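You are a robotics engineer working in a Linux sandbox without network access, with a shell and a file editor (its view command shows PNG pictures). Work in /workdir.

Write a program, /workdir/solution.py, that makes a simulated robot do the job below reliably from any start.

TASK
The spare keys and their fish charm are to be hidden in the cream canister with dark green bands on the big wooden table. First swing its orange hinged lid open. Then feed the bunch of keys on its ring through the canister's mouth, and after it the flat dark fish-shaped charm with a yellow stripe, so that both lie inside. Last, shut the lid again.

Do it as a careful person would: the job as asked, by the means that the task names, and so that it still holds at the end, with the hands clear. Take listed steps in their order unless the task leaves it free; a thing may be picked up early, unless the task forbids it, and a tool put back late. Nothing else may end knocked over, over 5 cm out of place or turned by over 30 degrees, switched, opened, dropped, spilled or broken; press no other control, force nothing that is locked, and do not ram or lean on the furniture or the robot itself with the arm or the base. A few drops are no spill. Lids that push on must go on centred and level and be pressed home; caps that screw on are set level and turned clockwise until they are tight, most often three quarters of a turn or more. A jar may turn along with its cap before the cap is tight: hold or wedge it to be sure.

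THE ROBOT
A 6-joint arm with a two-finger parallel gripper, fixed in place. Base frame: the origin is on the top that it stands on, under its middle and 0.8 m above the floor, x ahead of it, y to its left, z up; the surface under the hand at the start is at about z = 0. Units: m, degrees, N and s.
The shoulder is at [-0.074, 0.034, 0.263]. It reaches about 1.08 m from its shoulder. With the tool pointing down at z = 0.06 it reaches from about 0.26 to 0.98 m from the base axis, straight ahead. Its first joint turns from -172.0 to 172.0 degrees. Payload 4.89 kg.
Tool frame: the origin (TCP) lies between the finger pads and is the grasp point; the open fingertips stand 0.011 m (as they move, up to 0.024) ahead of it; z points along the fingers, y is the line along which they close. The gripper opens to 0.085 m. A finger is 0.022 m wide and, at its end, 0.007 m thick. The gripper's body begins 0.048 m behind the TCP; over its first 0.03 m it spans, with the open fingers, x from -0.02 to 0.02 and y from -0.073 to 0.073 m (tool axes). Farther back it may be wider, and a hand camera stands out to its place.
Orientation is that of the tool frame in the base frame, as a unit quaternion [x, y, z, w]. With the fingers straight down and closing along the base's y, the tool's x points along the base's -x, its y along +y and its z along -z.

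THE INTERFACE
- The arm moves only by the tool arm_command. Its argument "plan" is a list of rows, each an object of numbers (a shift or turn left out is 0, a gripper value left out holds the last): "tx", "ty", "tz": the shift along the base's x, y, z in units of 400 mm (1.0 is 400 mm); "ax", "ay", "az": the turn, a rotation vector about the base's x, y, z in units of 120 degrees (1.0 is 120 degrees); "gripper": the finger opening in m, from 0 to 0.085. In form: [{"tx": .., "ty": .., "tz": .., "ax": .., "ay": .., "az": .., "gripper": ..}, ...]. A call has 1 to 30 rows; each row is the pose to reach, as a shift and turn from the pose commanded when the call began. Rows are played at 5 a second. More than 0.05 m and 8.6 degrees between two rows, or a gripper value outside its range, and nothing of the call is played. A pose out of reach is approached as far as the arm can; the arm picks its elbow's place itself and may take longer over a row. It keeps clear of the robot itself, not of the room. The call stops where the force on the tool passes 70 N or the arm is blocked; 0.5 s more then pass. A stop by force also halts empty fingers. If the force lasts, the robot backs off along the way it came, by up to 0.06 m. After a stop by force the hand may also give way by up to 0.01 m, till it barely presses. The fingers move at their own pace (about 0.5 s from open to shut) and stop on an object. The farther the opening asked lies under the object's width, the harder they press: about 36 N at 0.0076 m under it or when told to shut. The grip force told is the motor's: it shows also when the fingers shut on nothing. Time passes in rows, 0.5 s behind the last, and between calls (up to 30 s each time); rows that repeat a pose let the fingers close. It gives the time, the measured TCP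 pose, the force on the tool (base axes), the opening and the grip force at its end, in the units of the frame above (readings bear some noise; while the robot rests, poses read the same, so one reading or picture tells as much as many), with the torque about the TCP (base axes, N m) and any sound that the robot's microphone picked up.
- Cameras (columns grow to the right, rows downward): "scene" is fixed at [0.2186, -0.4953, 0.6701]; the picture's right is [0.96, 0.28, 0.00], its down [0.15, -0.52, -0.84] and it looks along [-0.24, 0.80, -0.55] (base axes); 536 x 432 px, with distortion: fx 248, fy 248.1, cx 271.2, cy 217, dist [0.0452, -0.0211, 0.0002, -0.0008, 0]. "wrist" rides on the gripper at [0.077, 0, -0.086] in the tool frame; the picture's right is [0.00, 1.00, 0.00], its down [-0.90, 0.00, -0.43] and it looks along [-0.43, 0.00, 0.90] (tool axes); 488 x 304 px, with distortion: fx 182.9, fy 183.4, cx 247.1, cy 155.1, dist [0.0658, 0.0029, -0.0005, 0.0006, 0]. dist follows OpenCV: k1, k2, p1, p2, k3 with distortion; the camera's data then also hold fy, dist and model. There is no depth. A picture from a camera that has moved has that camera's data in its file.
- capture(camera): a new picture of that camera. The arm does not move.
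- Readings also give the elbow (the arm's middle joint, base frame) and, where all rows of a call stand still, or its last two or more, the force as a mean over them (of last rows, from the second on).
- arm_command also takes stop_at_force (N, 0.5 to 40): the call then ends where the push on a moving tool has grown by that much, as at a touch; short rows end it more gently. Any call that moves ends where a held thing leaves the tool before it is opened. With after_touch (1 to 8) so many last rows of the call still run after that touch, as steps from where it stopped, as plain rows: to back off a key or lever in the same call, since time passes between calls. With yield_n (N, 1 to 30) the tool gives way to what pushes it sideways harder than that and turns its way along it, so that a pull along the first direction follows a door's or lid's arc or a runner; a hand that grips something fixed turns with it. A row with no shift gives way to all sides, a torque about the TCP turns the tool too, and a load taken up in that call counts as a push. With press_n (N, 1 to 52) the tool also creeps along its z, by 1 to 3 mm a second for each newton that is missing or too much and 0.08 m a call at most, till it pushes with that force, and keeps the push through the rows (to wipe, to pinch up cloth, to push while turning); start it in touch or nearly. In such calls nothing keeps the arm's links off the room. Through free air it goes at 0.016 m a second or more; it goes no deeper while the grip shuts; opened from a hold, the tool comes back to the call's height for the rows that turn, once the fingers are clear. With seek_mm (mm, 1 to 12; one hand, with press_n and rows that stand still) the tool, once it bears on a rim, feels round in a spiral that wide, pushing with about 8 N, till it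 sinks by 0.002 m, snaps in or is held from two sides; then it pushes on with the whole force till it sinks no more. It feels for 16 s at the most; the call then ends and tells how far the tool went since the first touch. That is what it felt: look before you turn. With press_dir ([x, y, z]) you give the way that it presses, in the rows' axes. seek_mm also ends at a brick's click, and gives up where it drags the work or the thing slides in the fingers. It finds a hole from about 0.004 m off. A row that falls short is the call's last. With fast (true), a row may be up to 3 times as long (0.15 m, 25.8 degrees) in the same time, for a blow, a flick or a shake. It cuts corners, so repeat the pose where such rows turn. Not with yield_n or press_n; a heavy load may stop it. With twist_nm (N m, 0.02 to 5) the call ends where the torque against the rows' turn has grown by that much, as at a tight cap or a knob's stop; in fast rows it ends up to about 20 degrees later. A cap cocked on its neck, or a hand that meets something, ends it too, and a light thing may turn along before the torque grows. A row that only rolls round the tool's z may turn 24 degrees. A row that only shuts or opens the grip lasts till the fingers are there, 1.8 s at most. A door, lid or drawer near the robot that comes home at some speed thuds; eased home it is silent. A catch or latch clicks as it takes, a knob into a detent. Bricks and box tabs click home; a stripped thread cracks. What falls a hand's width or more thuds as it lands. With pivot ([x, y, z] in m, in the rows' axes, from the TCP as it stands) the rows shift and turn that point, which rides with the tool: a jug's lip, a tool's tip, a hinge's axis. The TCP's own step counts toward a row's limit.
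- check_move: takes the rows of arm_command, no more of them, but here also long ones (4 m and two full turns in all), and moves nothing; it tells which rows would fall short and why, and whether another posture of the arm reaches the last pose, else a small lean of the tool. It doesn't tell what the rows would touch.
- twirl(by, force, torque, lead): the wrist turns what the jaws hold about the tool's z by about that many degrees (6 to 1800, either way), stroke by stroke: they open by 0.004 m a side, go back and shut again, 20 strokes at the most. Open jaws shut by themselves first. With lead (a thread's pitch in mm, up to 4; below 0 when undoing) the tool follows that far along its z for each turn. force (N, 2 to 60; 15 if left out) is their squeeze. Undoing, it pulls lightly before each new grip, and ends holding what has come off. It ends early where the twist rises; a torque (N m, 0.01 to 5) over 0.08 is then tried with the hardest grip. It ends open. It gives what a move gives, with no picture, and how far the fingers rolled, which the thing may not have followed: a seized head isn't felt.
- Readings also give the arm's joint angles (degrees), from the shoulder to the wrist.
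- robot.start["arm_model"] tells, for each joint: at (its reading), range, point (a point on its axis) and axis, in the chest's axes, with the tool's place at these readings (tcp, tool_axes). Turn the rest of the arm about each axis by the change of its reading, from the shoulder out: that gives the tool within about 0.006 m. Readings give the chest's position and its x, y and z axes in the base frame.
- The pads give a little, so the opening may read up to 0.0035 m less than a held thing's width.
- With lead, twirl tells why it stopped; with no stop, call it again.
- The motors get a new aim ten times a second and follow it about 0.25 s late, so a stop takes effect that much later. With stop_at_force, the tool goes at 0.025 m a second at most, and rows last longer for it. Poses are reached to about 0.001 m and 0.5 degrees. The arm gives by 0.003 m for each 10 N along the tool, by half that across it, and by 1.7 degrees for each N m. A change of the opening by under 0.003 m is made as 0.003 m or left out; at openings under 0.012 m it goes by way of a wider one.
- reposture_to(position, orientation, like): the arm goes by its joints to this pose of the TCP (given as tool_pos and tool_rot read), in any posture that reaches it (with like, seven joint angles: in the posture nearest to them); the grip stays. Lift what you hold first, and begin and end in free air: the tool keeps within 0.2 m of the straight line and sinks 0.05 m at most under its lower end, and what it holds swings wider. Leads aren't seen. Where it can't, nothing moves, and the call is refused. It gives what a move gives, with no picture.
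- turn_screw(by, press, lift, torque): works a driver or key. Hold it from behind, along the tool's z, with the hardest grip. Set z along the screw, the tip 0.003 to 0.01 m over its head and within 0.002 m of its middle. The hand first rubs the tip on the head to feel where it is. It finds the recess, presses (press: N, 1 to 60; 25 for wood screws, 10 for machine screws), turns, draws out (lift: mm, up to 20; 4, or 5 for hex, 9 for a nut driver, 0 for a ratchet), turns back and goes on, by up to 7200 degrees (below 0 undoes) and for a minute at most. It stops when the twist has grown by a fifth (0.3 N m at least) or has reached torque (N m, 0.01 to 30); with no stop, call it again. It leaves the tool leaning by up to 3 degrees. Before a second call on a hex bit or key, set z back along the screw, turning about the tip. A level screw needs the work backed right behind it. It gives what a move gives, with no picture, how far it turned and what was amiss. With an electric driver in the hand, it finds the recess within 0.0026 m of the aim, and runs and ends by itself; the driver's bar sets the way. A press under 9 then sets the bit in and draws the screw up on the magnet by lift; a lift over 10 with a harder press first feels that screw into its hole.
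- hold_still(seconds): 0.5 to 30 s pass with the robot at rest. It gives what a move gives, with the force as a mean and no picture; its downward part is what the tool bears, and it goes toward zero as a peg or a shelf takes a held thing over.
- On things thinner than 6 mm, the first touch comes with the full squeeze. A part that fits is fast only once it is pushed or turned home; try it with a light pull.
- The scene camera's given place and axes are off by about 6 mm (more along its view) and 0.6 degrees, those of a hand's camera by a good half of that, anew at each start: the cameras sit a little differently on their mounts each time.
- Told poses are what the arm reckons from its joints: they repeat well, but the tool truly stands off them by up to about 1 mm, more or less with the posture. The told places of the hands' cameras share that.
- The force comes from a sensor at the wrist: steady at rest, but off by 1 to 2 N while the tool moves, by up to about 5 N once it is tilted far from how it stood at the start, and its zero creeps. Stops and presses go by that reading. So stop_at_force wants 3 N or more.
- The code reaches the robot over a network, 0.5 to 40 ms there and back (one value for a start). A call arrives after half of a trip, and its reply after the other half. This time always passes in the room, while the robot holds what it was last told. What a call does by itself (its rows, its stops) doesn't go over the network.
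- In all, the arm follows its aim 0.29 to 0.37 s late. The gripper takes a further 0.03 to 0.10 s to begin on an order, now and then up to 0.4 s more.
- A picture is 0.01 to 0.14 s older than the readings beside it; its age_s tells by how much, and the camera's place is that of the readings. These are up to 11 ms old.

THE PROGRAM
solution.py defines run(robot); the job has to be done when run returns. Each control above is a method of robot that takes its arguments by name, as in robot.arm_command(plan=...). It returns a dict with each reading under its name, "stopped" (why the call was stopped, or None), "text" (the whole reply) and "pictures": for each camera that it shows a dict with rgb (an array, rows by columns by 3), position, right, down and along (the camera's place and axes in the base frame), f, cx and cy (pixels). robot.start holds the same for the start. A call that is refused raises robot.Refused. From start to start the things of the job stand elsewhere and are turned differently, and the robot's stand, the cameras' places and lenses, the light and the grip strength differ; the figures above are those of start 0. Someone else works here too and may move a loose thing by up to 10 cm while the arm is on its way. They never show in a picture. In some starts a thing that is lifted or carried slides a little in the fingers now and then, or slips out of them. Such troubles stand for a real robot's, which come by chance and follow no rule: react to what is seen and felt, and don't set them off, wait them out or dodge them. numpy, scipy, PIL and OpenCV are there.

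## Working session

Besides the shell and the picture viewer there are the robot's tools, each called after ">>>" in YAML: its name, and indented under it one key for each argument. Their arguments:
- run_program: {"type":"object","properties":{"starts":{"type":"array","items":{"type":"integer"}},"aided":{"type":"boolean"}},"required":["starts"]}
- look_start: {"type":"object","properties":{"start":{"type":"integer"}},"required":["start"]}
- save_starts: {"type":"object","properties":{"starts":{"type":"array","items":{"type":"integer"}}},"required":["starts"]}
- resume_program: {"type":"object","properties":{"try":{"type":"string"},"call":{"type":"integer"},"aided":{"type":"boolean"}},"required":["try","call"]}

Start 0 reads:
t: 0.0
tool_pos: [0.0566, 0.5327, 0.4439]
tool_rot: [0.0, 1.0, 0.0, 0.0]
contact_force: [0.0, 0.0, 0.0]
torque: [0.0, 0.0, 0.0]
opening: 0.0851
gripper_force: 0.1
joint angles: [75.8, 3.2, 0.0, 87.0, 90.2, 90.0, 75.8]
elbow: [0.059, 0.0251, 0.6871]
chest position: [-0.0, 0.0002, 0.2631]
chest axes: [[1.0, 0.0, 0.0], [0.0, 1.0, 0.0], [0.0, 0.0, 1.0]]
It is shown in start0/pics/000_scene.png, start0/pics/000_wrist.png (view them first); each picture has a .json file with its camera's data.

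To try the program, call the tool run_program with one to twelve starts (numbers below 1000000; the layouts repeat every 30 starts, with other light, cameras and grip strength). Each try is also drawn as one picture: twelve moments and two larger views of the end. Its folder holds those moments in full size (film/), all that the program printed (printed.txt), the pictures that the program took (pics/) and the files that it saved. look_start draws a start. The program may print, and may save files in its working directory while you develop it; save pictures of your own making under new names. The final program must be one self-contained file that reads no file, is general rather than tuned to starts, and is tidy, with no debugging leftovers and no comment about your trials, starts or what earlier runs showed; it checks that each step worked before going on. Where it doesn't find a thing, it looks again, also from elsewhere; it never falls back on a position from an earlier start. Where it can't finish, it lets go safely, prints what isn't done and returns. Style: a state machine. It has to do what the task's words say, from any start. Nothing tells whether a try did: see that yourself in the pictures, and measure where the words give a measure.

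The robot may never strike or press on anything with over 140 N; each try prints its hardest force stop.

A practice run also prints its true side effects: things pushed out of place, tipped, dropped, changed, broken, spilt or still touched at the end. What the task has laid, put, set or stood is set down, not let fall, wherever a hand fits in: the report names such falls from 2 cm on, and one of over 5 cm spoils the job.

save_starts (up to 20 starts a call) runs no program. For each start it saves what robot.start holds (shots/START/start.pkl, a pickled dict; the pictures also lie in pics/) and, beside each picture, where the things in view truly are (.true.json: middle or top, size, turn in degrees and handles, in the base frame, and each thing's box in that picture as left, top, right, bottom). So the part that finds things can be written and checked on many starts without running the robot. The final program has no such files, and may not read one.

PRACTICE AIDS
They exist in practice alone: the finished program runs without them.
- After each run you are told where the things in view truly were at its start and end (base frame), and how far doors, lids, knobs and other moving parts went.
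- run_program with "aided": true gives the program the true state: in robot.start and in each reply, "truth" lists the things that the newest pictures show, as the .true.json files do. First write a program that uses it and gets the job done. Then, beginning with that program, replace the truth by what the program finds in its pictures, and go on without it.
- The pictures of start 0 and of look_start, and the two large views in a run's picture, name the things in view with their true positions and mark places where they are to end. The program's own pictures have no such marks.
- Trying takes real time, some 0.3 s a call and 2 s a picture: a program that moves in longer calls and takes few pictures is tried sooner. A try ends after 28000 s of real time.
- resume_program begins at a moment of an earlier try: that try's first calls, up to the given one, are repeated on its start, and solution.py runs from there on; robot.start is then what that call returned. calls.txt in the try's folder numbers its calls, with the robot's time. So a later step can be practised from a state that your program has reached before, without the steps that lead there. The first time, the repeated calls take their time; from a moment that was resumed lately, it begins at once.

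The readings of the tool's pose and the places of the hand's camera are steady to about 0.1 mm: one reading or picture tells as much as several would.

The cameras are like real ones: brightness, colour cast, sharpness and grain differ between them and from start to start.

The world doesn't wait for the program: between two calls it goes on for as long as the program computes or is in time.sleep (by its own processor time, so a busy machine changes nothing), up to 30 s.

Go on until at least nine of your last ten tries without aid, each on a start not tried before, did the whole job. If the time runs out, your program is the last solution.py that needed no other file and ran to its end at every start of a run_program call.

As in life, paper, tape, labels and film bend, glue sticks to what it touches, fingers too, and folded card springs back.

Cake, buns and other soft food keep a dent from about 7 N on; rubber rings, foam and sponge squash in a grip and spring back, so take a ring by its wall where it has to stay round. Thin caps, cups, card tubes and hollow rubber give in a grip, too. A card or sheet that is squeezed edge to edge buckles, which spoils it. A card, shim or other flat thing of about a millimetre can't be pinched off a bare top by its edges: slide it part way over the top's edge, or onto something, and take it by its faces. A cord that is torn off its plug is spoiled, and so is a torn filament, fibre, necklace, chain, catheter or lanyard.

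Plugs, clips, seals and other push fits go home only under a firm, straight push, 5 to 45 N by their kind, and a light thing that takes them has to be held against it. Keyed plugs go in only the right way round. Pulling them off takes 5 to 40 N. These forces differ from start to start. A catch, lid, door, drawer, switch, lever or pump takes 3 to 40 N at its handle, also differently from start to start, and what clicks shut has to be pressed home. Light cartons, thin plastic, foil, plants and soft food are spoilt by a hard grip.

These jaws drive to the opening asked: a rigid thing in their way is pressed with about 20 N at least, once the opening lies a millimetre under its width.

```bash
cd /workdir; ls -laR . | head -50; cat start0/pics/*.json; nproc; free -g; python3 -c "import numpy, scipy, cv2, PIL; print(numpy.__version__, scipy.__version__, cv2.__version__, PIL.__version__)"; pip list 2>/dev/null
```

```text
.:
total 16
drwxr-xr-x  4 agent agent 4096 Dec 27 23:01 .
drwxr-xr-x 22 root  root  4096 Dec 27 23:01 ..
drwxr-xr-x  2 agent agent 4096 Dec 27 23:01 pics
drwxr-xr-x  3 agent agent 4096 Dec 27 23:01 start0

./pics:
total 8
drwxr-xr-x 2 agent agent 4096 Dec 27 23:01 .
drwxr-xr-x 4 agent agent 4096 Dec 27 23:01 ..

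./start0:
total 12
drwxr-xr-x 3 agent agent 4096 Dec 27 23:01 .
drwxr-xr-x 4 agent agent 4096 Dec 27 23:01 ..
drwxr-xr-x 2 agent agent 4096 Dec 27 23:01 pics

./start0/pics:
total 676
drwxr-xr-x 2 agent agent   4096 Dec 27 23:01 .
drwxr-xr-x 3 agent agent   4096 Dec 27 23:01 ..
-rw-r--r-- 1 agent agent    276 Jan  1  1970 000_scene.json
-rw-r--r-- 1 agent agent 419353 Jan  1  1970 000_scene.png
-rw-r--r-- 1 agent agent    270 Jan  1  1970 000_wrist.json
-rw-r--r-- 1 agent agent 252059 Jan  1  1970 000_wrist.png
{"position": [0.2186, -0.4953, 0.6701], "right": [0.9591, 0.2832, 0.0], "down": [0.1549, -0.5243, -0.8373], "along": [-0.2372, 0.803, -0.5467], "f": 248.0, "cx": 271.2, "cy": 217.0, "fy": 248.1, "dist": [0.0452, -0.0211, 0.0002, -0.0008, 0], "model": "radial", "age_s": 0.027}{"position": [-0.0201, 0.5317, 0.5304], "right": [-0.0005, 1.0, 0.0001], "down": [0.9029, 0.0004, 0.43], "along": [0.43, 0.0003, -0.9029], "f": 182.9, "cx": 247.1, "cy": 155.1, "fy": 183.4, "dist": [0.0658, 0.0029, -0.0005, 0.0006, 0], "model": "radial", "age_s": 0.031}2
               total        used        free      shared  buff/cache   available
Mem:               3           0           3           0           0           3
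Swap:              0           0           0
2.3.5 1.16.1 4.12.0 12.3.0
```

View /workdir/start0/pics/000_scene.png

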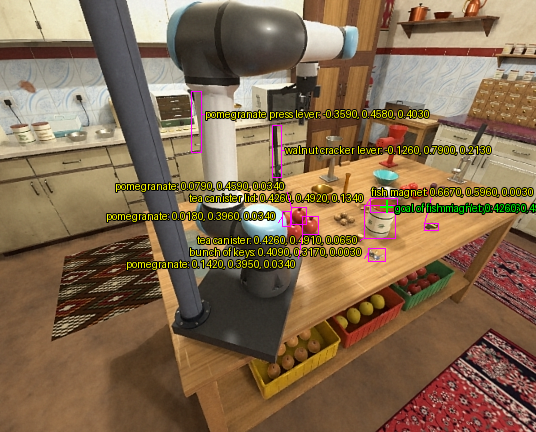

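View /workdir/start0/pics/000_wrist.png

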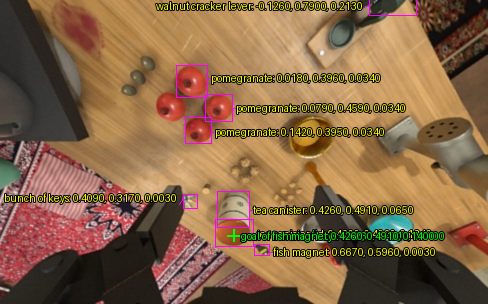

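>>> save_starts:
  starts: [0,1,2,3,4,5,6,7,8,9,10,11,12,13,14,15,16,17,18,19]

```text
shots/0: start.pkl, pics/000_scene.true.json, pics/000_wrist.true.json
shots/1: start.pkl, pics/000_scene.true.json, pics/000_wrist.true.json
shots/2: start.pkl, pics/000_scene.true.json, pics/000_wrist.true.json
shots/3: start.pkl, pics/000_scene.true.json, pics/000_wrist.true.json
shots/4: start.pkl, pics/000_scene.true.json, pics/000_wrist.true.json
shots/5: start.pkl, pics/000_scene.true.json, pics/000_wrist.true.json
shots/6: start.pkl, pics/000_scene.true.json, pics/000_wrist.true.json
shots/7: start.pkl, pics/000_scene.true.json, pics/000_wrist.true.json
shots/8: start.pkl, pics/000_scene.true.json, pics/000_wrist.true.json
shots/9: start.pkl, pics/000_scene.true.json, pics/000_wrist.true.json
shots/10: start.pkl, pics/000_scene.true.json, pics/000_wrist.true.json
shots/11: start.pkl, pics/000_scene.true.json, pics/000_wrist.true.json
shots/12: start.pkl, pics/000_scene.true.json, pics/000_wrist.true.json
shots/13: start.pkl, pics/000_scene.true.json, pics/000_wrist.true.json
shots/14: start.pkl, pics/000_scene.true.json, pics/000_wrist.true.json
shots/15: start.pkl, pics/000_scene.true.json, pics/000_wrist.true.json
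shots/16: start.pkl, pics/000_scene.true.json, pics/000_wrist.true.json
shots/17: start.pkl, pics/000_scene.true.json, pics/000_wrist.true.json
shots/18: start.pkl, pics/000_scene.true.json, pics/000_wrist.true.json
shots/19: start.pkl, pics/000_scene.true.json, pics/000_wrist.true.json
```

>>> look_start:
  start: 1

```text
t: 0.0
tool_pos: [0.3023, -0.4716, 0.4459]
tool_rot: [-0.001, 1.0, 0.0, 0.0]
contact_force: [0.0, 0.0, 0.0]
torque: [0.0, 0.0, 0.0]
opening: 0.0853
gripper_force: 0.1
joint angles: [-77.5, 2.9, 0.0, 87.1, 89.9, 90.0, -77.6]
elbow: [0.071, -0.0192, 0.688]
chest position: [0.0001, -0.0002, 0.2629]
chest axes: [[1.0, 0.0, 0.0], [0.0, 1.0, 0.0], [0.0, 0.0, 1.0]]
pictures: runs/002_start1/pics/000_scene.png, runs/002_start1/pics/000_wrist.png
```

>>> save_starts:
  starts: [20,21,22,23,24,25,26,27,28,29]

```text
shots/20: start.pkl, pics/000_scene.true.json, pics/000_wrist.true.json
shots/21: start.pkl, pics/000_scene.true.json, pics/000_wrist.true.json
shots/22: start.pkl, pics/000_scene.true.json, pics/000_wrist.true.json
shots/23: start.pkl, pics/000_scene.true.json, pics/000_wrist.true.json
shots/24: start.pkl, pics/000_scene.true.json, pics/000_wrist.true.json
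shots/25: start.pkl, pics/000_scene.true.json, pics/000_wrist.true.json
shots/26: start.pkl, pics/000_scene.true.json, pics/000_wrist.true.json
shots/27: start.pkl, pics/000_scene.true.json, pics/000_wrist.true.json
shots/28: start.pkl, pics/000_scene.true.json, pics/000_wrist.true.json
shots/29: start.pkl, pics/000_scene.true.json, pics/000_wrist.true.json
```

```bash
cd /workdir; ls shots/0 shots/0/pics; cat shots/0/pics/000_scene.true.json; echo; cat shots/0/pics/000_wrist.true.json; python3 -c "
import pickle
d=pickle.load(open('shots/0/start.pkl','rb'))
for k,v in d.items():
    if k=='pictures':
        for c,p in v.items(): print(c,{a:(b.shape if hasattr(b,'shape') else b) for a,b in p.items()})
    else: print(k,v)
"
```

```text
shots/0:
pics
start.pkl

shots/0/pics:
000_scene.json
000_scene.png
000_scene.true.json
000_wrist.json
000_wrist.png
000_wrist.true.json
{"time_s": 0.0, "things": [{"name": "tea canister lid", "centre": [0.426, 0.492, 0.134], "handles": [[0.449, 0.544, 0.134]], "moves": "turns", "axis": [0.91, -0.41, 0.0], "pivot": [0.404, 0.442, 0.131], "now": -0.0, "shut_open": [0.0, 110.0], "box": [370, 198, 397, 212]}, {"name": "bunch of keys", "centre": [0.409, 0.317, 0.003], "size": [0.07, 0.064, 0.007], "yaw": 67.0, "tilt": 0, "foot_top_z": [0.0, 0.007], "box": [368, 248, 385, 261]}, {"name": "tea canister", "centre": [0.426, 0.491, 0.065], "size": [0.1, 0.1, 0.13], "yaw": 156.0, "tilt": 0, "foot_top_z": [0.0, 0.13], "box": [364, 205, 395, 238]}, {"name": "fish magnet", "centre": [0.667, 0.596, 0.003], "size": [0.069, 0.039, 0.006], "yaw": -135.0, "tilt": 0, "foot_top_z": [0.0, 0.006], "box": [424, 223, 438, 230]}, {"name": "walnut cracker lever", "centre": [-0.126, 0.79, 0.213], "handles": [[-0.135, 0.799, 0.294]], "moves": "turns", "axis": [-0.71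, -0.71, 0.0], "pivot": [-0.113, 0.778, 0.076], "now": 98.0, "shut_open": [0.0, 100.0], "box": [272, 125, 281, 177]}, {"name": "pomegranate", "centre": [0.079, 0.459, 0.034], "size": [0.07, 0.071, 0.067], "yaw": 81.0, "tilt": 0, "foot_top_z": [0.0, 0.067], "box": [291, 207, 306, 224]}, {"name": "pomegranate press lever", "centre": [-0.359, 0.458, 0.403], "handles": [[-0.383, 0.482, 0.559]], "moves": "turns", "axis": [-0.71, -0.71, 0.0], "pivot": [-0.351, 0.45, 0.232], "now": 98.0, "shut_open": [0.0, 100.0], "box": [191, 91, 201, 152]}, {"name": "pomegranate", "centre": [0.018, 0.396, 0.034], "size": [0.072, 0.073, 0.069], "yaw": 2.0, "tilt": 0, "foot_top_z": [0.0, 0.069], "box": [282, 211, 290, 226]}, {"name": "pomegranate", "centre": [0.142, 0.395, 0.034], "size": [0.071, 0.072, 0.068], "yaw": -66.0, "tilt": 0, "foot_top_z": [0.0, 0.068], "box": [302, 216, 318, 234]}]}
{"time_s": 0.0, "things": [{"name": "tea canister lid", "centre": [0.426, 0.492, 0.134], "handles": [[0.449, 0.544, 0.134]], "moves": "turns", "axis": [0.91, -0.41, 0.0], "pivot": [0.404, 0.442, 0.131], "now": -0.0, "shut_open": [0.0, 110.0], "box": [215, 219, 253, 246]}, {"name": "bunch of keys", "centre": [0.409, 0.317, 0.003], "size": [0.07, 0.064, 0.007], "yaw": 67.0, "tilt": 0, "foot_top_z": [0.0, 0.007], "box": [183, 194, 197, 208]}, {"name": "tea canister", "centre": [0.426, 0.491, 0.065], "size": [0.1, 0.1, 0.13], "yaw": 156.0, "tilt": 0, "foot_top_z": [0.0, 0.13], "box": [217, 191, 249, 227]}, {"name": "fish magnet", "centre": [0.667, 0.596, 0.003], "size": [0.069, 0.039, 0.006], "yaw": -135.0, "tilt": 0, "foot_top_z": [0.0, 0.006], "box": [254, 244, 269, 255]}, {"name": "walnut cracker lever", "centre": [-0.126, 0.79, 0.213], "handles": [[-0.135, 0.799, 0.294]], "moves": "turns", "axis": [-0.71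, -0.71, 0.0], "pivot": [-0.113, 0.778, 0.076], "now": 98.0, "shut_open": [0.0, 100.0], "box": [369, -8, 416, 15]}, {"name": "pomegranate", "centre": [0.079, 0.459, 0.034], "size": [0.07, 0.071, 0.067], "yaw": 81.0, "tilt": 0, "foot_top_z": [0.0, 0.067], "box": [205, 94, 232, 121]}, {"name": "pomegranate press lever", "centre": [-0.359, 0.458, 0.403], "handles": [[-0.383, 0.482, 0.559]], "moves": "turns", "axis": [-0.71, -0.71, 0.0], "pivot": [-0.351, 0.45, 0.232], "now": 98.0, "shut_open": [0.0, 100.0]}, {"name": "pomegranate", "centre": [0.018, 0.396, 0.034], "size": [0.072, 0.073, 0.069], "yaw": 2.0, "tilt": 0, "foot_top_z": [0.0, 0.069], "box": [176, 65, 207, 97]}, {"name": "pomegranate", "centre": [0.142, 0.395, 0.034], "size": [0.071, 0.072, 0.068], "yaw": -66.0, "tilt": 0, "foot_top_z": [0.0, 0.068], "box": [185, 117, 211, 143]}]}stopped None
text t: 0.0
tool_pos: [0.0566, 0.5327, 0.4439]
tool_rot: [0.0, 1.0, 0.0, 0.0]
contact_force: [0.0, 0.0, 0.0]
torque: [0.0, 0.0, 0.0]
opening: 0.0851
gripper_force: 0.1
joint angles: [75.8, 3.2, 0.0, 87.0, 90.2, 90.0, 75.8]
elbow: [0.059, 0.0251, 0.6871]
chest position: [-0.0, 0.0002, 0.2631]
chest axes: [[1.0, 0.0, 0.0], [0.0, 1.0, 0.0], [0.0, 0.0, 1.0]]
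t 0.0
tool_pos [0.0566, 0.5327, 0.4439]
tool_rot [0.0, 1.0, 0.0, 0.0]
contact_force [0.0, 0.0, 0.0]
torque [0.0, 0.0, 0.0]
opening 0.0851
gripper_force 0.1
joint angles [75.8, 3.2, 0.0, 87.0, 90.2, 90.0, 75.8]
elbow [0.059, 0.0251, 0.6871]
chest position [-0.0, 0.0002, 0.2631]
chest axes [[1.0, 0.0, 0.0], [0.0, 1.0, 0.0], [0.0, 0.0, 1.0]]
scene {'position': (3,), 'right': (3,), 'down': (3,), 'along': (3,), 'f': 248.0, 'cx': 271.2, 'cy': 217.0, 'fy': 248.1, 'dist': (5,), 'model': 'radial', 'age_s': 0.027, 'rgb': (432, 536, 3)}
wrist {'position': (3,), 'right': (3,), 'down': (3,), 'along': (3,), 'f': 182.9, 'cx': 247.1, 'cy': 155.1, 'fy': 183.4, 'dist': (5,), 'model': 'radial', 'age_s': 0.031, 'rgb': (304, 488, 3)}
arm_model {'at': [75.79, 3.2, 0.0, 87.0, 90.15, 89.99, 75.79], 'range': [[-170.0, 170.0], [-95.0, 112.0], [0.0, 0.0], [2.0, 164.0], [-66.0, 273.0], [-170.0, 170.0], [-175.0, 175.0]], 'point': [[0.06, 0.0, 0.0], [-0.0738, 0.0339, 0.0], [-0.0738, 0.0339, 0.0], [0.059, 0.0247, 0.4244], [0.1553, 0.4047, 0.423], [0.0321, 0.4359, 0.423], [0.0566, 0.5328, 0.3229]], 'axis': [[0.0, 0.0, 1.0], [-0.9694, 0.2455, 0.0], [0.0, 0.0, 0.0], [-0.9694, 0.2455, 0.0], [0.9694, -0.2455, 0.0], [-0.2455, -0.9694, 0.0008], [-0.0004, -0.0008, -1.0]], 'slides': [False, False, False, False, False, False, False], 'tcp': [0.0566, 0.5327, 0.1809], 'tool_axes': [[-1.0, -0.0001, 0.0004], [-0.0001, 1.0, -0.0008], [-0.0004, -0.0008, -1.0]]}
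```

View /workdir/runs/002_start1/pics/000_scene.png

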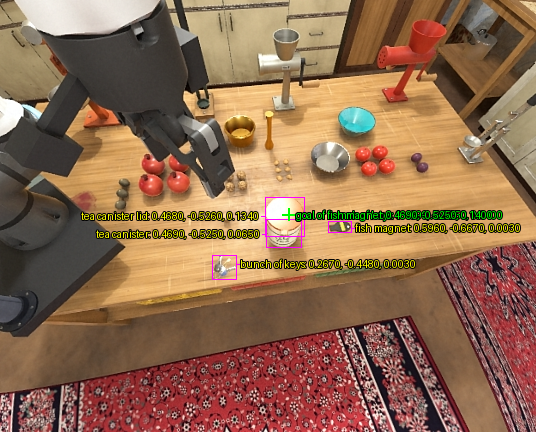

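View /workdir/runs/002_start1/pics/000_wrist.png

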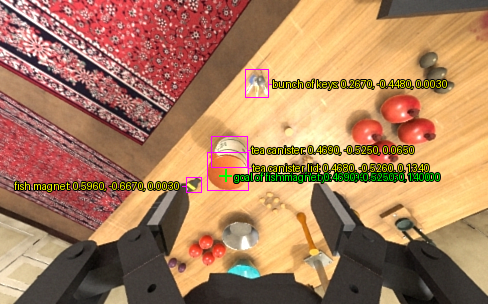

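```bash
cd /workdir; cat > survey.py <<'E'
import pickle, json, numpy as np, cv2
for s in range(30):
    d=pickle.load(open(f'shots/{s}/start.pkl','rb'))
    T={}
    seen={}
    for c in ('scene','wrist'):
        for t in json.load(open(f'shots/{s}/pics/000_{c}.true.json'))['things']:
            T[t['name']]=t
            seen.setdefault(t['name'],[]).append(c[0] if 'box' in t else '-')
    print(s,'tool',d['tool_pos'],d['tool_rot'],'j',d['joint angles'],'cam',np.round(d['pictures']['scene']['position'],2), d['pictures']['scene']['rgb'].shape,d['pictures']['wrist']['rgb'].shape, d['pictures']['wrist']['f'])
    for n in T:
        if 'pome' in n or 'walnut' in n: continue
        t=T[n]
        print('    ',n,seen[n],{k:v for k,v in t.items() if k not in('name','box','moves','tilt','foot_top_z')})
E
python3 survey.py
python3 - <<'E'
import pickle, numpy as np, cv2
for c in ('scene','wrist'):
  for g in range(0,30,10 if c=='scene' else 15):
    ims=[]
    for s in range(g,g+(10 if c=='scene' else 15)):
        d=pickle.load(open(f'/workdir/shots/{s}/start.pkl','rb'))
        im=d['pictures'][c]['rgb'][:,:,::-1].copy()
        im=cv2.resize(im,(536,432) if c=='scene' else (488,304))
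        cv2.putText(im,str(s),(5,25),0,0.9,(0,255,0),2)
        ims.append(im)
    n=4 if c=='scene' else 4
    while len(ims)%n: ims.append(np.zeros_like(ims[0]))
    cv2.imwrite(f'/workdir/pics/m_{c}_{g}.png',np.vstack([np.hstack(ims[i:i+n]) for i in range(0,len(ims),n)]))
E
```

```text
0 tool [0.0566, 0.5327, 0.4439] [0.0, 1.0, 0.0, 0.0] j [75.8, 3.2, 0.0, 87.0, 90.2, 90.0, 75.8] cam [ 0.22 -0.5   0.67] (432, 536, 3) (304, 488, 3) 182.9
     tea canister lid ['s', 'w'] {'centre': [0.426, 0.492, 0.134], 'handles': [[0.449, 0.544, 0.134]], 'axis': [0.91, -0.41, 0.0], 'pivot': [0.404, 0.442, 0.131], 'now': -0.0, 'shut_open': [0.0, 110.0]}
     bunch of keys ['s', 'w'] {'centre': [0.409, 0.317, 0.003], 'size': [0.07, 0.064, 0.007], 'yaw': 67.0}
     tea canister ['s', 'w'] {'centre': [0.426, 0.491, 0.065], 'size': [0.1, 0.1, 0.13], 'yaw': 156.0}
     fish magnet ['s', 'w'] {'centre': [0.667, 0.596, 0.003], 'size': [0.069, 0.039, 0.006], 'yaw': -135.0}
1 tool [0.3023, -0.4716, 0.4459] [-0.001, 1.0, 0.0, 0.0] j [-77.5, 2.9, 0.0, 87.1, 89.9, 90.0, -77.6] cam [ 0.22 -0.65  0.67] (432, 536, 3) (304, 488, 3) 182.9
     tea canister lid ['s', 'w'] {'centre': [0.468, -0.526, 0.134], 'handles': [[0.42, -0.557, 0.134]], 'axis': [-0.55, 0.84, 0.0], 'pivot': [0.513, -0.496, 0.131], 'now': -0.0, 'shut_open': [0.0, 110.0]}
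     bunch of keys ['s', 'w'] {'centre': [0.267, -0.448, 0.003], 'size': [0.07, 0.064, 0.007], 'yaw': -4.0}
     tea canister ['s', 'w'] {'centre': [0.469, -0.525, 0.065], 'size': [0.1, 0.1, 0.13], 'yaw': -57.0}
     fish magnet ['s', 'w'] {'centre': [0.596, -0.667, 0.003], 'size': [0.069, 0.039, 0.006], 'yaw': 135.0}
2 tool [0.4534, 0.3294, 0.4741] [0.0, 1.0, 0.0, 0.0] j [24.8, 0.6, 0.0, 85.3, 85.9, 90.0, 24.8] cam [ 0.4  -0.64  0.67] (432, 536, 3) (304, 488, 3) 182.9
     tea canister lid ['s', 'w'] {'centre': [0.589, 0.546, 0.134], 'handles': [[0.562, 0.596, 0.134]], 'axis': [0.88, 0.47, 0.0], 'pivot': [0.614, 0.498, 0.131], 'now': -0.0, 'shut_open': [0.0, 110.0]}
     bunch of keys ['s', 'w'] {'centre': [0.46, 0.502, 0.003], 'size': [0.07, 0.064, 0.007], 'yaw': 18.0}
     tea canister ['s', 'w'] {'centre': [0.589, 0.545, 0.065], 'size': [0.1, 0.1, 0.13], 'yaw': -152.0}
     fish magnet ['s', 'w'] {'centre': [0.702, 0.632, 0.003], 'size': [0.069, 0.039, 0.006], 'yaw': -135.0}
3 tool [0.4746, 0.2983, 0.4632] [0.0, 1.0, 0.0, 0.001] j [20.5, 0.2, 0.0, 87.4, 87.6, 90.0, 20.5] cam [0.4  0.5  0.83] (432, 536, 3) (304, 488, 3) 182.9
     tea canister lid ['s', 'w'] {'centre': [0.579, 0.565, 0.134], 'handles': [[0.565, 0.51, 0.134]], 'axis': [-0.97, 0.24, 0.0], 'pivot': [0.592, 0.618, 0.131], 'now': -0.0, 'shut_open': [0.0, 110.0]}
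     bunch of keys ['s', 'w'] {'centre': [0.262, 0.416, 0.003], 'size': [0.07, 0.064, 0.007], 'yaw': 23.0}
     tea canister ['s', 'w'] {'centre': [0.579, 0.566, 0.065], 'size': [0.1, 0.1, 0.13], 'yaw': -14.0}
     fish magnet ['s', '-'] {'centre': [0.667, 0.667, 0.003], 'size': [0.069, 0.039, 0.006], 'yaw': -135.0}
4 tool [-0.0969, 0.4721, 0.39] [0.0, 1.0, 0.001, 0.0] j [92.8, -1.3, 0.0, 99.5, 98.3, 90.0, 92.7] cam [0.4  0.65 0.83] (432, 536, 3) (304, 488, 3) 182.9
     tea canister lid ['s', 'w'] {'centre': [0.126, 0.771, 0.134], 'handles': [[0.173, 0.739, 0.134]], 'axis': [-0.57, -0.82, 0.0], 'pivot': [0.081, 0.802, 0.131], 'now': -0.0, 'shut_open': [0.0, 110.0]}
     bunch of keys ['s', 'w'] {'centre': [0.091, 0.565, 0.003], 'size': [0.07, 0.064, 0.007], 'yaw': -34.0}
     tea canister ['s', 'w'] {'centre': [0.125, 0.772, 0.065], 'size': [0.1, 0.1, 0.13], 'yaw': 56.0}
     fish magnet ['s', 'w'] {'centre': [0.05, 0.893, 0.003], 'size': [0.069, 0.039, 0.006], 'yaw': -90.0}
     cork ['s', 'w'] {'centre': [-0.03, 0.53, 0.015], 'size': [0.026, 0.026, 0.03], 'yaw': -90.0}
5 tool [0.3754, 0.3972, 0.4353] [0.0, 1.0, 0.0, 0.0] j [36.3, -0.4, 0.0, 91.9, 91.6, 90.0, 36.2] cam [0.05 0.65 0.83] (432, 536, 3) (304, 488, 3) 182.9
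     tea canister lid ['s', '-'] {'centre': [0.025, 0.729, 0.134], 'handles': [[0.009, 0.674, 0.134]], 'axis': [-0.96, 0.28, 0.0], 'pivot': [0.04, 0.781, 0.131], 'now': -0.0, 'shut_open': [0.0, 110.0]}
     bunch of keys ['s', '-'] {'centre': [0.087, 0.525, 0.003], 'size': [0.07, 0.064, 0.007], 'yaw': 169.0}
     tea canister ['s', '-'] {'centre': [0.025, 0.73, 0.065], 'size': [0.1, 0.1, 0.13], 'yaw': -16.0}
     fish magnet ['s', '-'] {'centre': [0.0, 0.943, 0.003], 'size': [0.069, 0.039, 0.006], 'yaw': -90.0}
6 tool [0.0201, 0.56, 0.4276] [0.0, 1.0, 0.0, 0.0] j [80.3, 7.2, 0.0, 85.0, 92.2, 90.0, 80.2] cam [ 0.22 -0.5   0.67] (432, 536, 3) (304, 488, 3) 182.9
     tea canister lid ['s', 'w'] {'centre': [0.447, 0.479, 0.134], 'handles': [[0.484, 0.435, 0.134]], 'axis': [-0.77, -0.64, 0.0], 'pivot': [0.413, 0.52, 0.131], 'now': -0.0, 'shut_open': [0.0, 110.0]}
     bunch of keys ['s', 'w'] {'centre': [0.599, 0.384, 0.003], 'size': [0.07, 0.064, 0.007], 'yaw': -46.0}
     tea canister ['s', 'w'] {'centre': [0.447, 0.48, 0.065], 'size': [0.1, 0.1, 0.13], 'yaw': 40.0}
     fish magnet ['s', 'w'] {'centre': [0.632, 0.561, 0.003], 'size': [0.069, 0.039, 0.006], 'yaw': -135.0}
     brass mortar ['s', 'w'] {'centre': [0.12, 0.672, 0.031], 'size': [0.116, 0.11, 0.061], 'yaw': -135.0}
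     brass pestle ['s', 'w'] {'centre': [0.237, 0.704, 0.075], 'size': [0.036, 0.036, 0.15], 'yaw': -135.0, 'handles': [[0.237, 0.704, 0.1]]}
7 tool [0.3565, 0.4277, 0.4045] [0.001, 1.0, 0.0, 0.0] j [40.3, 1.8, 0.0, 94.3, 96.0, 90.0, 40.5] cam [0.05 0.5  0.83] (432, 536, 3) (304, 488, 3) 182.9
     tea canister lid ['s', '-'] {'centre': [0.06, 0.549, 0.134], 'handles': [[0.116, 0.539, 0.134]], 'axis': [-0.18, -0.98, 0.0], 'pivot': [0.007, 0.559, 0.131], 'now': -0.0, 'shut_open': [0.0, 110.0]}
     bunch of keys ['s', '-'] {'centre': [0.097, 0.754, 0.003], 'size': [0.07, 0.064, 0.007], 'yaw': -107.0}
     fish magnet ['s', '-'] {'centre': [0.0, 0.893, 0.003], 'size': [0.069, 0.039, 0.006], 'yaw': -90.0}
8 tool [0.0852, 0.5013, 0.4089] [-0.001, 1.0, 0.0, 0.0] j [71.6, -0.9, 0.0, 96.3, 95.4, 90.0, 71.6] cam [0.4  0.5  0.83] (432, 536, 3) (304, 488, 3) 182.9
     tea canister lid ['s', 'w'] {'centre': [0.513, 0.59, 0.134], 'handles': [[0.477, 0.546, 0.134]], 'axis': [-0.78, 0.63, 0.0], 'pivot': [0.547, 0.632, 0.131], 'now': -0.0, 'shut_open': [0.0, 110.0]}
     bunch of keys ['s', 'w'] {'centre': [0.356, 0.357, 0.003], 'size': [0.07, 0.064, 0.007], 'yaw': -160.0}
     tea canister ['s', 'w'] {'centre': [0.513, 0.591, 0.065], 'size': [0.1, 0.1, 0.13], 'yaw': -39.0}
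     fish magnet ['s', 'w'] {'centre': [0.738, 0.667, 0.003], 'size': [0.069, 0.039, 0.006], 'yaw': -135.0}
     dried lime ['s', 's', 's', 'w', 'w', 'w'] {'centre': [0.113, 0.297, 0.015], 'size': [0.031, 0.032, 0.03], 'yaw': 76.0}
9 tool [0.5538, -0.1418, 0.4021] [0.0, 1.0, 0.0, 0.0] j [-31.1, 0.9, 0.0, 95.6, 96.4, 90.0, -31.2] cam [ 0.4  -0.5   0.67] (432, 536, 3) (304, 488, 3) 182.9
     tea canister lid ['s', 'w'] {'centre': [0.512, -0.411, 0.134], 'handles': [[0.457, -0.394, 0.134]], 'axis': [0.29, 0.96, 0.0], 'pivot': [0.563, -0.426, 0.131], 'now': -0.0, 'shut_open': [0.0, 110.0]}
     bunch of keys ['s', '-'] {'centre': [0.316, -0.501, 0.003], 'size': [0.07, 0.064, 0.007], 'yaw': -125.0}
     tea canister ['s', 'w'] {'centre': [0.513, -0.411, 0.065], 'size': [0.1, 0.1, 0.13], 'yaw': -107.0}
     fish magnet ['s', 'w'] {'centre': [0.526, -0.596, 0.003], 'size': [0.069, 0.039, 0.006], 'yaw': 135.0}
     brass pestle ['s', 'w'] {'centre': [0.668, -0.202, 0.075], 'size': [0.036, 0.036, 0.15], 'yaw': 135.0, 'handles': [[0.668, -0.202, 0.1]]}
     brass mortar ['s', 'w'] {'centre': [0.636, -0.085, 0.031], 'size': [0.116, 0.11, 0.061], 'yaw': 135.0}
10 tool [0.087, 0.5696, 0.4405] [0.0, 1.0, 0.0, 0.0] j [73.7, 8.5, 0.0, 81.7, 90.1, 90.0, 73.7] cam [ 0.4  -0.49  0.67] (432, 536, 3) (304, 488, 3) 182.9
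     tea canister lid ['s', 'w'] {'centre': [0.547, 0.617, 0.134], 'handles': [[0.501, 0.65, 0.134]], 'axis': [0.59, 0.81, 0.0], 'pivot': [0.591, 0.585, 0.131], 'now': -0.0, 'shut_open': [0.0, 110.0]}
     bunch of keys ['s', 'w'] {'centre': [0.515, 0.351, 0.003], 'size': [0.07, 0.064, 0.007], 'yaw': -174.0}
     tea canister ['s', 'w'] {'centre': [0.548, 0.616, 0.065], 'size': [0.1, 0.1, 0.13], 'yaw': -126.0}
     fish magnet ['s', 'w'] {'centre': [0.596, 0.526, 0.003], 'size': [0.069, 0.039, 0.006], 'yaw': -135.0}
     brass pestle ['s', 'w'] {'centre': [0.202, 0.668, 0.075], 'size': [0.036, 0.036, 0.15], 'yaw': -135.0, 'handles': [[0.202, 0.668, 0.1]]}
     brass mortar ['s', 'w'] {'centre': [0.085, 0.636, 0.031], 'size': [0.116, 0.11, 0.061], 'yaw': -135.0}
11 tool [0.4203, 0.1098, 0.4267] [-0.001, 1.0, 0.0, 0.0] j [-4.0, -19.3, 0.0, 108.6, 89.3, 90.0, -4.0] cam [ 0.22 -0.5   0.83] (432, 536, 3) (304, 488, 3) 182.9
     tea canister lid ['s', 'w'] {'centre': [0.423, 0.529, 0.134], 'handles': [[0.445, 0.477, 0.134]], 'axis': [-0.92, -0.38, 0.0], 'pivot': [0.403, 0.579, 0.131], 'now': -0.0, 'shut_open': [0.0, 110.0]}
     bunch of keys ['s', 'w'] {'centre': [0.568, 0.499, 0.003], 'size': [0.07, 0.064, 0.007], 'yaw': -140.0}
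     tea canister ['s', 'w'] {'centre': [0.423, 0.53, 0.065], 'size': [0.1, 0.1, 0.13], 'yaw': 22.0}
     fish magnet ['s', 'w'] {'centre': [0.632, 0.561, 0.003], 'size': [0.069, 0.039, 0.006], 'yaw': -135.0}
12 tool [0.1347, 0.5378, 0.3859] [0.0, 1.0, 0.0, 0.0] j [67.8, 5.2, 0.0, 93.4, 98.6, 90.0, 67.8] cam [ 0.4  -0.64  0.83] (432, 536, 3) (304, 488, 3) 182.9
     tea canister lid ['s', 'w'] {'centre': [0.46, 0.49, 0.134], 'handles': [[0.412, 0.52, 0.134]], 'axis': [0.53, 0.85, 0.0], 'pivot': [0.506, 0.462, 0.131], 'now': -0.0, 'shut_open': [0.0, 110.0]}
     bunch of keys ['s', '-'] {'centre': [0.602, 0.432, 0.003], 'size': [0.07, 0.064, 0.007], 'yaw': 120.0}
     tea canister ['s', 'w'] {'centre': [0.461, 0.489, 0.065], 'size': [0.1, 0.1, 0.13], 'yaw': -122.0}
     fish magnet ['s', 'w'] {'centre': [0.632, 0.561, 0.003], 'size': [0.069, 0.039, 0.006], 'yaw': -135.0}
     brass pestle ['s', 'w'] {'centre': [0.237, 0.704, 0.075], 'size': [0.036, 0.036, 0.15], 'yaw': -135.0, 'handles': [[0.237, 0.704, 0.1]]}
     brass mortar ['s', 'w'] {'centre': [0.12, 0.672, 0.031], 'size': [0.116, 0.11, 0.061], 'yaw': -135.0}
13 tool [0.5599, -0.0158, 0.4433] [0.001, 1.0, 0.0, -0.001] j [-17.3, -1.3, 0.0, 91.7, 90.3, 90.0, -17.3] cam [ 0.22 -0.65  0.83] (432, 536, 3) (304, 488, 3) 182.9
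     tea canister lid ['s', 'w'] {'centre': [0.436, 0.432, 0.134], 'handles': [[0.468, 0.385, 0.134]], 'axis': [-0.83, -0.56, 0.0], 'pivot': [0.406, 0.476, 0.131], 'now': -0.0, 'shut_open': [0.0, 110.0]}
     bunch of keys ['s', 'w'] {'centre': [0.39, 0.32, 0.003], 'size': [0.07, 0.064, 0.007], 'yaw': 148.0}
     tea canister ['s', 'w'] {'centre': [0.436, 0.433, 0.065], 'size': [0.1, 0.1, 0.13], 'yaw': 34.0}
     fish magnet ['s', 'w'] {'centre': [0.561, 0.561, 0.003], 'size': [0.069, 0.039, 0.006], 'yaw': -135.0}
14 tool [0.1544, 0.4358, 0.4686] [0.0, 1.0, -0.001, 0.0] j [60.3, -8.8, 0.0, 94.8, 85.9, 90.0, 60.3] cam [ 0.22 -0.65  0.67] (432, 536, 3) (304, 488, 3) 182.9
     tea canister lid ['s', 'w'] {'centre': [0.494, 0.477, 0.134], 'handles': [[0.502, 0.421, 0.134]], 'axis': [-0.99, -0.15, 0.0], 'pivot': [0.485, 0.53, 0.131], 'now': -0.0, 'shut_open': [0.0, 110.0]}
     bunch of keys ['s', 'w'] {'centre': [0.326, 0.284, 0.003], 'size': [0.07, 0.064, 0.007], 'yaw': 136.0}
     tea canister ['s', 'w'] {'centre': [0.494, 0.478, 0.065], 'size': [0.1, 0.1, 0.13], 'yaw': 9.0}
     fish magnet ['s', 'w'] {'centre': [0.702, 0.632, 0.003], 'size': [0.069, 0.039, 0.006], 'yaw': -135.0}
15 tool [-0.2538, 0.4633, 0.4162] [0.0, 1.0, 0.0, 0.0] j [110.3, 7.1, 0.0, 86.8, 93.8, 90.0, 110.3] cam [0.4  0.65 0.67] (432, 536, 3) (304, 488, 3) 182.9
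     tea canister lid ['s', 'w'] {'centre': [0.108, 0.686, 0.134], 'handles': [[0.161, 0.707, 0.134]], 'axis': [0.35, -0.93, 0.0], 'pivot': [0.058, 0.667, 0.131], 'now': -0.0, 'shut_open': [0.0, 110.0]}
     bunch of keys ['s', 'w'] {'centre': [0.03, 0.402, 0.003], 'size': [0.07, 0.064, 0.007], 'yaw': -7.0}
     tea canister ['s', 'w'] {'centre': [0.107, 0.686, 0.065], 'size': [0.1, 0.1, 0.13], 'yaw': 111.0}
     fish magnet ['s', 'w'] {'centre': [0.05, 0.843, 0.003], 'size': [0.069, 0.039, 0.006], 'yaw': -90.0}
     brass pestle ['s', 'w'] {'centre': [-0.33, 0.665, 0.075], 'size': [0.036, 0.036, 0.15], 'yaw': -90.0, 'handles': [[-0.33, 0.665, 0.1]]}
     brass mortar ['s', 'w'] {'centre': [-0.39, 0.56, 0.031], 'size': [0.116, 0.11, 0.061], 'yaw': -90.0}
16 tool [0.0723, 0.4862, 0.3766] [0.0, 1.0, 0.0, 0.001] j [72.6, -2.5, 0.0, 102.6, 100.2, 90.0, 72.6] cam [ 0.05 -0.49  0.67] (432, 536, 3) (304, 488, 3) 182.9
     tea canister lid ['s', 'w'] {'centre': [0.118, 0.878, 0.134], 'handles': [[0.169, 0.853, 0.134]], 'axis': [-0.45, -0.89, 0.0], 'pivot': [0.07, 0.903, 0.131], 'now': -0.0, 'shut_open': [0.0, 110.0]}
     bunch of keys ['s', 'w'] {'centre': [0.108, 0.682, 0.003], 'size': [0.07, 0.064, 0.007], 'yaw': 74.0}
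     tea canister ['s', 'w'] {'centre': [0.117, 0.879, 0.065], 'size': [0.1, 0.1, 0.13], 'yaw': 63.0}
     fish magnet ['s', 'w'] {'centre': [0.05, 0.993, 0.003], 'size': [0.069, 0.039, 0.006], 'yaw': -90.0}
     cork ['s', 'w'] {'centre': [-0.03, 0.63, 0.015], 'size': [0.026, 0.026, 0.03], 'yaw': -90.0}
17 tool [-0.0217, 0.5221, 0.4415] [0.0, 1.0, 0.0, 0.0] j [84.2, 2.6, 0.0, 88.0, 90.6, 90.0, 84.2] cam [0.4  0.5  0.83] (432, 536, 3) (304, 488, 3) 182.9
     tea canister lid ['s', 'w'] {'centre': [0.091, 0.717, 0.134], 'handles': [[0.076, 0.772, 0.134]], 'axis': [0.96, 0.27, 0.0], 'pivot': [0.105, 0.665, 0.131], 'now': -0.0, 'shut_open': [0.0, 110.0]}
     bunch of keys ['s', 'w'] {'centre': [0.099, 0.491, 0.003], 'size': [0.07, 0.064, 0.007], 'yaw': 163.0}
     tea canister ['s', 'w'] {'centre': [0.091, 0.716, 0.065], 'size': [0.1, 0.1, 0.13], 'yaw': -165.0}
     fish magnet ['s', 'w'] {'centre': [0.05, 0.893, 0.003], 'size': [0.069, 0.039, 0.006], 'yaw': -90.0}
     cork ['s', 'w'] {'centre': [-0.03, 0.53, 0.015], 'size': [0.026, 0.026, 0.03], 'yaw': -90.0}
18 tool [0.3278, 0.4492, 0.4469] [0.0, 1.0, 0.0, 0.0] j [44.3, 1.9, 0.0, 88.0, 89.8, 90.0, 44.3] cam [0.4  0.65 0.83] (432, 536, 3) (304, 488, 3) 182.9
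     tea canister lid ['s', 'w'] {'centre': [0.638, 0.49, 0.134], 'handles': [[0.691, 0.512, 0.134]], 'axis': [0.38, -0.93, 0.0], 'pivot': [0.588, 0.47, 0.131], 'now': -0.0, 'shut_open': [0.0, 110.0]}
     bunch of keys ['s', 'w'] {'centre': [0.421, 0.523, 0.003], 'size': [0.07, 0.064, 0.007], 'yaw': -45.0}
     tea canister ['s', 'w'] {'centre': [0.637, 0.49, 0.065], 'size': [0.1, 0.1, 0.13], 'yaw': 112.0}
     fish magnet ['s', 'w'] {'centre': [0.702, 0.632, 0.003], 'size': [0.069, 0.039, 0.006], 'yaw': -135.0}
     cork ['s', 'w'] {'centre': [0.389, 0.431, 0.015], 'size': [0.026, 0.026, 0.03], 'yaw': -135.0}
19 tool [0.0929, 0.6137, 0.3856] [0.0, 1.0, 0.001, 0.001] j [74.3, 15.0, 0.0, 81.8, 96.9, 90.0, 74.3] cam [0.4  0.5  0.83] (432, 536, 3) (304, 488, 3) 182.9
     tea canister lid ['s', 'w'] {'centre': [0.431, 0.47, 0.134], 'handles': [[0.411, 0.417, 0.134]], 'axis': [-0.93, 0.36, 0.0], 'pivot': [0.45, 0.52, 0.131], 'now': -0.0, 'shut_open': [0.0, 110.0]}
     bunch of keys ['s', 'w'] {'centre': [0.391, 0.285, 0.003], 'size': [0.07, 0.064, 0.007], 'yaw': -36.0}
     tea canister ['-', 'w'] {'centre': [0.431, 0.471, 0.065], 'size': [0.1, 0.1, 0.13], 'yaw': -21.0}
     fish magnet ['s', 'w'] {'centre': [0.667, 0.596, 0.003], 'size': [0.069, 0.039, 0.006], 'yaw': -135.0}
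     brass mortar ['s', 'w'] {'centre': [0.156, 0.707, 0.031], 'size': [0.116, 0.11, 0.061], 'yaw': -135.0}
     brass pestle ['s', 'w'] {'centre': [0.272, 0.739, 0.075], 'size': [0.036, 0.036, 0.15], 'yaw': -135.0, 'handles': [[0.272, 0.739, 0.1]]}
20 tool [0.4766, 0.0439, 0.3802] [0.001, 1.0, 0.0, 0.0] j [-12.7, -12.4, 0.0, 110.6, 98.2, 90.0, -12.6] cam [ 0.22 -0.5   0.67] (432, 536, 3) (304, 488, 3) 182.9
     tea canister lid ['s', 'w'] {'centre': [0.659, 0.098, 0.134], 'handles': [[0.648, 0.154, 0.134]], 'axis': [0.98, 0.2, 0.0], 'pivot': [0.669, 0.045, 0.131], 'now': -0.0, 'shut_open': [0.0, 110.0]}
     bunch of keys ['s', 'w'] {'centre': [0.345, 0.046, 0.003], 'size': [0.07, 0.064, 0.007], 'yaw': 166.0}
     tea canister ['s', 'w'] {'centre': [0.659, 0.097, 0.065], 'size': [0.1, 0.1, 0.13], 'yaw': -169.0}
     fish magnet ['s', 'w'] {'centre': [0.843, 0.0, 0.003], 'size': [0.069, 0.039, 0.006], 'yaw': 180.0}
     cork ['s', 'w'] {'centre': [0.48, 0.08, 0.015], 'size': [0.026, 0.026, 0.03], 'yaw': 180.0}
21 tool [0.4332, 0.403, 0.4493] [0.001, 1.0, 0.0, 0.0] j [33.1, 5.5, 0.0, 83.7, 89.2, 90.0, 33.2] cam [0.22 0.65 0.83] (432, 536, 3) (304, 488, 3) 182.9
     tea canister lid ['s', '-'] {'centre': [0.079, 0.716, 0.134], 'handles': [[0.025, 0.733, 0.134]], 'axis': [0.29, 0.96, 0.0], 'pivot': [0.131, 0.701, 0.131], 'now': -0.0, 'shut_open': [0.0, 110.0]}
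     bunch of keys ['s', '-'] {'centre': [0.049, 0.444, 0.003], 'size': [0.07, 0.064, 0.007], 'yaw': -91.0}
     tea canister ['s', '-'] {'centre': [0.08, 0.716, 0.065], 'size': [0.1, 0.1, 0.13], 'yaw': -107.0}
     fish magnet ['s', '-'] {'centre': [0.0, 0.843, 0.003], 'size': [0.069, 0.039, 0.006], 'yaw': -90.0}
22 tool [0.5621, 0.1599, 0.3767] [0.002, 1.0, -0.002, 0.0] j [3.0, 3.2, 0.0, 96.9, 100.1, 90.2, 3.2] cam [ 0.22 -0.5   0.67] (432, 536, 3) (304, 488, 3) 182.9
     tea canister lid ['s', 'w'] {'centre': [0.471, 0.565, 0.134], 'handles': [[0.433, 0.523, 0.134]], 'axis': [-0.73, 0.68, 0.0], 'pivot': [0.509, 0.604, 0.131], 'now': -0.0, 'shut_open': [0.0, 110.0]}
     bunch of keys ['s', 'w'] {'centre': [0.676, 0.472, 0.003], 'size': [0.07, 0.064, 0.007], 'yaw': -151.0}
     tea canister ['s', 'w'] {'centre': [0.472, 0.566, 0.065], 'size': [0.1, 0.1, 0.13], 'yaw': -43.0}
     fish magnet ['s', 'w'] {'centre': [0.667, 0.596, 0.003], 'size': [0.069, 0.039, 0.006], 'yaw': -135.0}
23 tool [0.4087, -0.2856, 0.4136] [0.0, 1.0, -0.001, 0.0] j [-56.6, -8.2, 0.0, 102.3, 94.2, 90.0, -56.6] cam [ 0.05 -0.5   0.67] (432, 536, 3) (304, 488, 3) 182.9
     tea canister lid ['s', 'w'] {'centre': [0.616, 0.018, 0.134], 'handles': [[0.614, -0.039, 0.134]], 'axis': [-1.0, 0.04, 0.0], 'pivot': [0.618, 0.072, 0.131], 'now': -0.0, 'shut_open': [0.0, 110.0]}
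     bunch of keys ['s', 'w'] {'centre': [0.384, -0.138, 0.003], 'size': [0.07, 0.064, 0.007], 'yaw': 74.0}
     tea canister ['s', 'w'] {'centre': [0.616, 0.019, 0.065], 'size': [0.1, 0.1, 0.13], 'yaw': -2.0}
     fish magnet ['s', '-'] {'centre': [0.793, -0.05, 0.003], 'size': [0.069, 0.039, 0.006], 'yaw': 180.0}
24 tool [-0.1835, 0.4368, 0.4624] [-0.001, 1.0, 0.0, 0.0] j [103.6, -1.3, 0.0, 88.9, 87.6, 90.0, 103.5] cam [0.22 0.65 0.67] (432, 536, 3) (304, 488, 3) 182.9
     tea canister lid ['s', 'w'] {'centre': [-0.013, 0.773, 0.134], 'handles': [[-0.017, 0.716, 0.134]], 'axis': [-1.0, 0.08, 0.0], 'pivot': [-0.009, 0.827, 0.131], 'now': -0.0, 'shut_open': [0.0, 110.0]}
     bunch of keys ['s', 'w'] {'centre': [0.104, 0.493, 0.003], 'size': [0.07, 0.064, 0.007], 'yaw': -46.0}
     tea canister ['s', 'w'] {'centre': [-0.013, 0.774, 0.065], 'size': [0.1, 0.1, 0.13], 'yaw': -5.0}
     fish magnet ['s', '-'] {'centre': [0.05, 0.893, 0.003], 'size': [0.069, 0.039, 0.006], 'yaw': -90.0}
25 tool [0.008, 0.4725, 0.4575] [-0.001, 1.0, -0.001, 0.0] j [79.9, -4.8, 0.0, 92.9, 88.0, 90.0, 79.8] cam [ 0.22 -0.64  0.67] (432, 536, 3) (304, 488, 3) 182.9
     tea canister lid ['s', 'w'] {'centre': [0.426, 0.516, 0.134], 'handles': [[0.46, 0.562, 0.134]], 'axis': [0.81, -0.59, 0.0], 'pivot': [0.394, 0.472, 0.131], 'now': -0.0, 'shut_open': [0.0, 110.0]}
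     bunch of keys ['s', 'w'] {'centre': [0.23, 0.342, 0.003], 'size': [0.07, 0.064, 0.007], 'yaw': 107.0}
     tea canister ['s', 'w'] {'centre': [0.426, 0.515, 0.065], 'size': [0.1, 0.1, 0.13], 'yaw': 144.0}
     fish magnet ['s', 'w'] {'centre': [0.632, 0.632, 0.003], 'size': [0.069, 0.039, 0.006], 'yaw': -135.0}
26 tool [-0.3832, 0.4093, 0.4049] [0.0, 1.0, 0.0, 0.0] j [124.5, 13.2, 0.0, 81.2, 94.4, 90.0, 124.4] cam [0.05 0.65 0.83] (432, 536, 3) (304, 488, 3) 182.9
     tea canister lid ['s', 'w'] {'centre': [0.036, 0.712, 0.134], 'handles': [[0.047, 0.768, 0.134]], 'axis': [0.98, -0.18, 0.0], 'pivot': [0.027, 0.659, 0.131], 'now': -0.0, 'shut_open': [0.0, 110.0]}
     bunch of keys ['s', 'w'] {'centre': [0.045, 0.444, 0.003], 'size': [0.07, 0.064, 0.007], 'yaw': -54.0}
     fish magnet ['s', 'w'] {'centre': [0.0, 0.843, 0.003], 'size': [0.069, 0.039, 0.006], 'yaw': -90.0}
     brass mortar ['s', 'w'] {'centre': [-0.44, 0.56, 0.031], 'size': [0.116, 0.11, 0.061], 'yaw': -90.0}
     brass pestle ['s', 'w'] {'centre': [-0.38, 0.665, 0.075], 'size': [0.036, 0.036, 0.15], 'yaw': -90.0, 'handles': [[-0.38, 0.665, 0.1]]}
27 tool [0.1888, 0.4421, 0.384] [0.002, 1.0, 0.001, 0.0] j [56.8, -6.4, 0.0, 105.1, 98.8, 89.9, 57.0] cam [ 0.22 -0.65  0.67] (432, 536, 3) (304, 488, 3) 182.9
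     tea canister lid ['s', 'w'] {'centre': [0.113, 0.873, 0.134], 'handles': [[0.062, 0.899, 0.134]], 'axis': [0.44, 0.9, 0.0], 'pivot': [0.162, 0.85, 0.131], 'now': -0.0, 'shut_open': [0.0, 110.0]}
     bunch of keys ['s', 'w'] {'centre': [0.052, 0.734, 0.003], 'size': [0.07, 0.064, 0.007], 'yaw': 117.0}
     tea canister ['s', 'w'] {'centre': [0.114, 0.873, 0.065], 'size': [0.1, 0.1, 0.13], 'yaw': -116.0}
28 tool [0.5025, 0.1888, 0.4603] [0.0, 1.0, 0.0, 0.001] j [7.0, -4.0, 0.0, 91.8, 87.8, 90.0, 6.9] cam [0.22 0.65 0.83] (432, 536, 3) (304, 488, 3) 182.9
     tea canister lid ['s', 'w'] {'centre': [0.489, 0.48, 0.134], 'handles': [[0.453, 0.523, 0.134]], 'axis': [0.77, 0.64, 0.0], 'pivot': [0.524, 0.438, 0.131], 'now': -0.0, 'shut_open': [0.0, 110.0]}
     bunch of keys ['s', 'w'] {'centre': [0.322, 0.319, 0.003], 'size': [0.07, 0.064, 0.007], 'yaw': -21.0}
     tea canister ['s', 'w'] {'centre': [0.49, 0.479, 0.065], 'size': [0.1, 0.1, 0.13], 'yaw': -140.0}
     fish magnet ['s', 'w'] {'centre': [0.561, 0.561, 0.003], 'size': [0.069, 0.039, 0.006], 'yaw': -135.0}
29 tool [0.4288, 0.3, 0.3872] [0.0, 1.0, 0.0, 0.0] j [22.7, -4.3, 0.0, 102.8, 98.5, 90.0, 22.7] cam [0.22 0.5  0.83] (432, 536, 3) (304, 488, 3) 182.9
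     tea canister lid ['s', 'w'] {'centre': [0.41, 0.338, 0.134], 'handles': [[0.356, 0.319, 0.134]], 'axis': [-0.34, 0.94, 0.0], 'pivot': [0.461, 0.357, 0.131], 'now': -0.0, 'shut_open': [0.0, 110.0]}
     bunch of keys ['s', '-'] {'centre': [0.178, 0.366, 0.003], 'size': [0.07, 0.064, 0.007], 'yaw': 48.0}
     tea canister ['s', '-'] {'centre': [0.411, 0.339, 0.065], 'size': [0.1, 0.1, 0.13], 'yaw': -70.0}
     fish magnet ['s', 'w'] {'centre': [0.596, 0.596, 0.003], 'size': [0.069, 0.039, 0.006], 'yaw': -135.0}
     cork ['s', 'w'] {'centre': [0.283, 0.396, 0.015], 'size': [0.026, 0.026, 0.03], 'yaw': -135.0}
```

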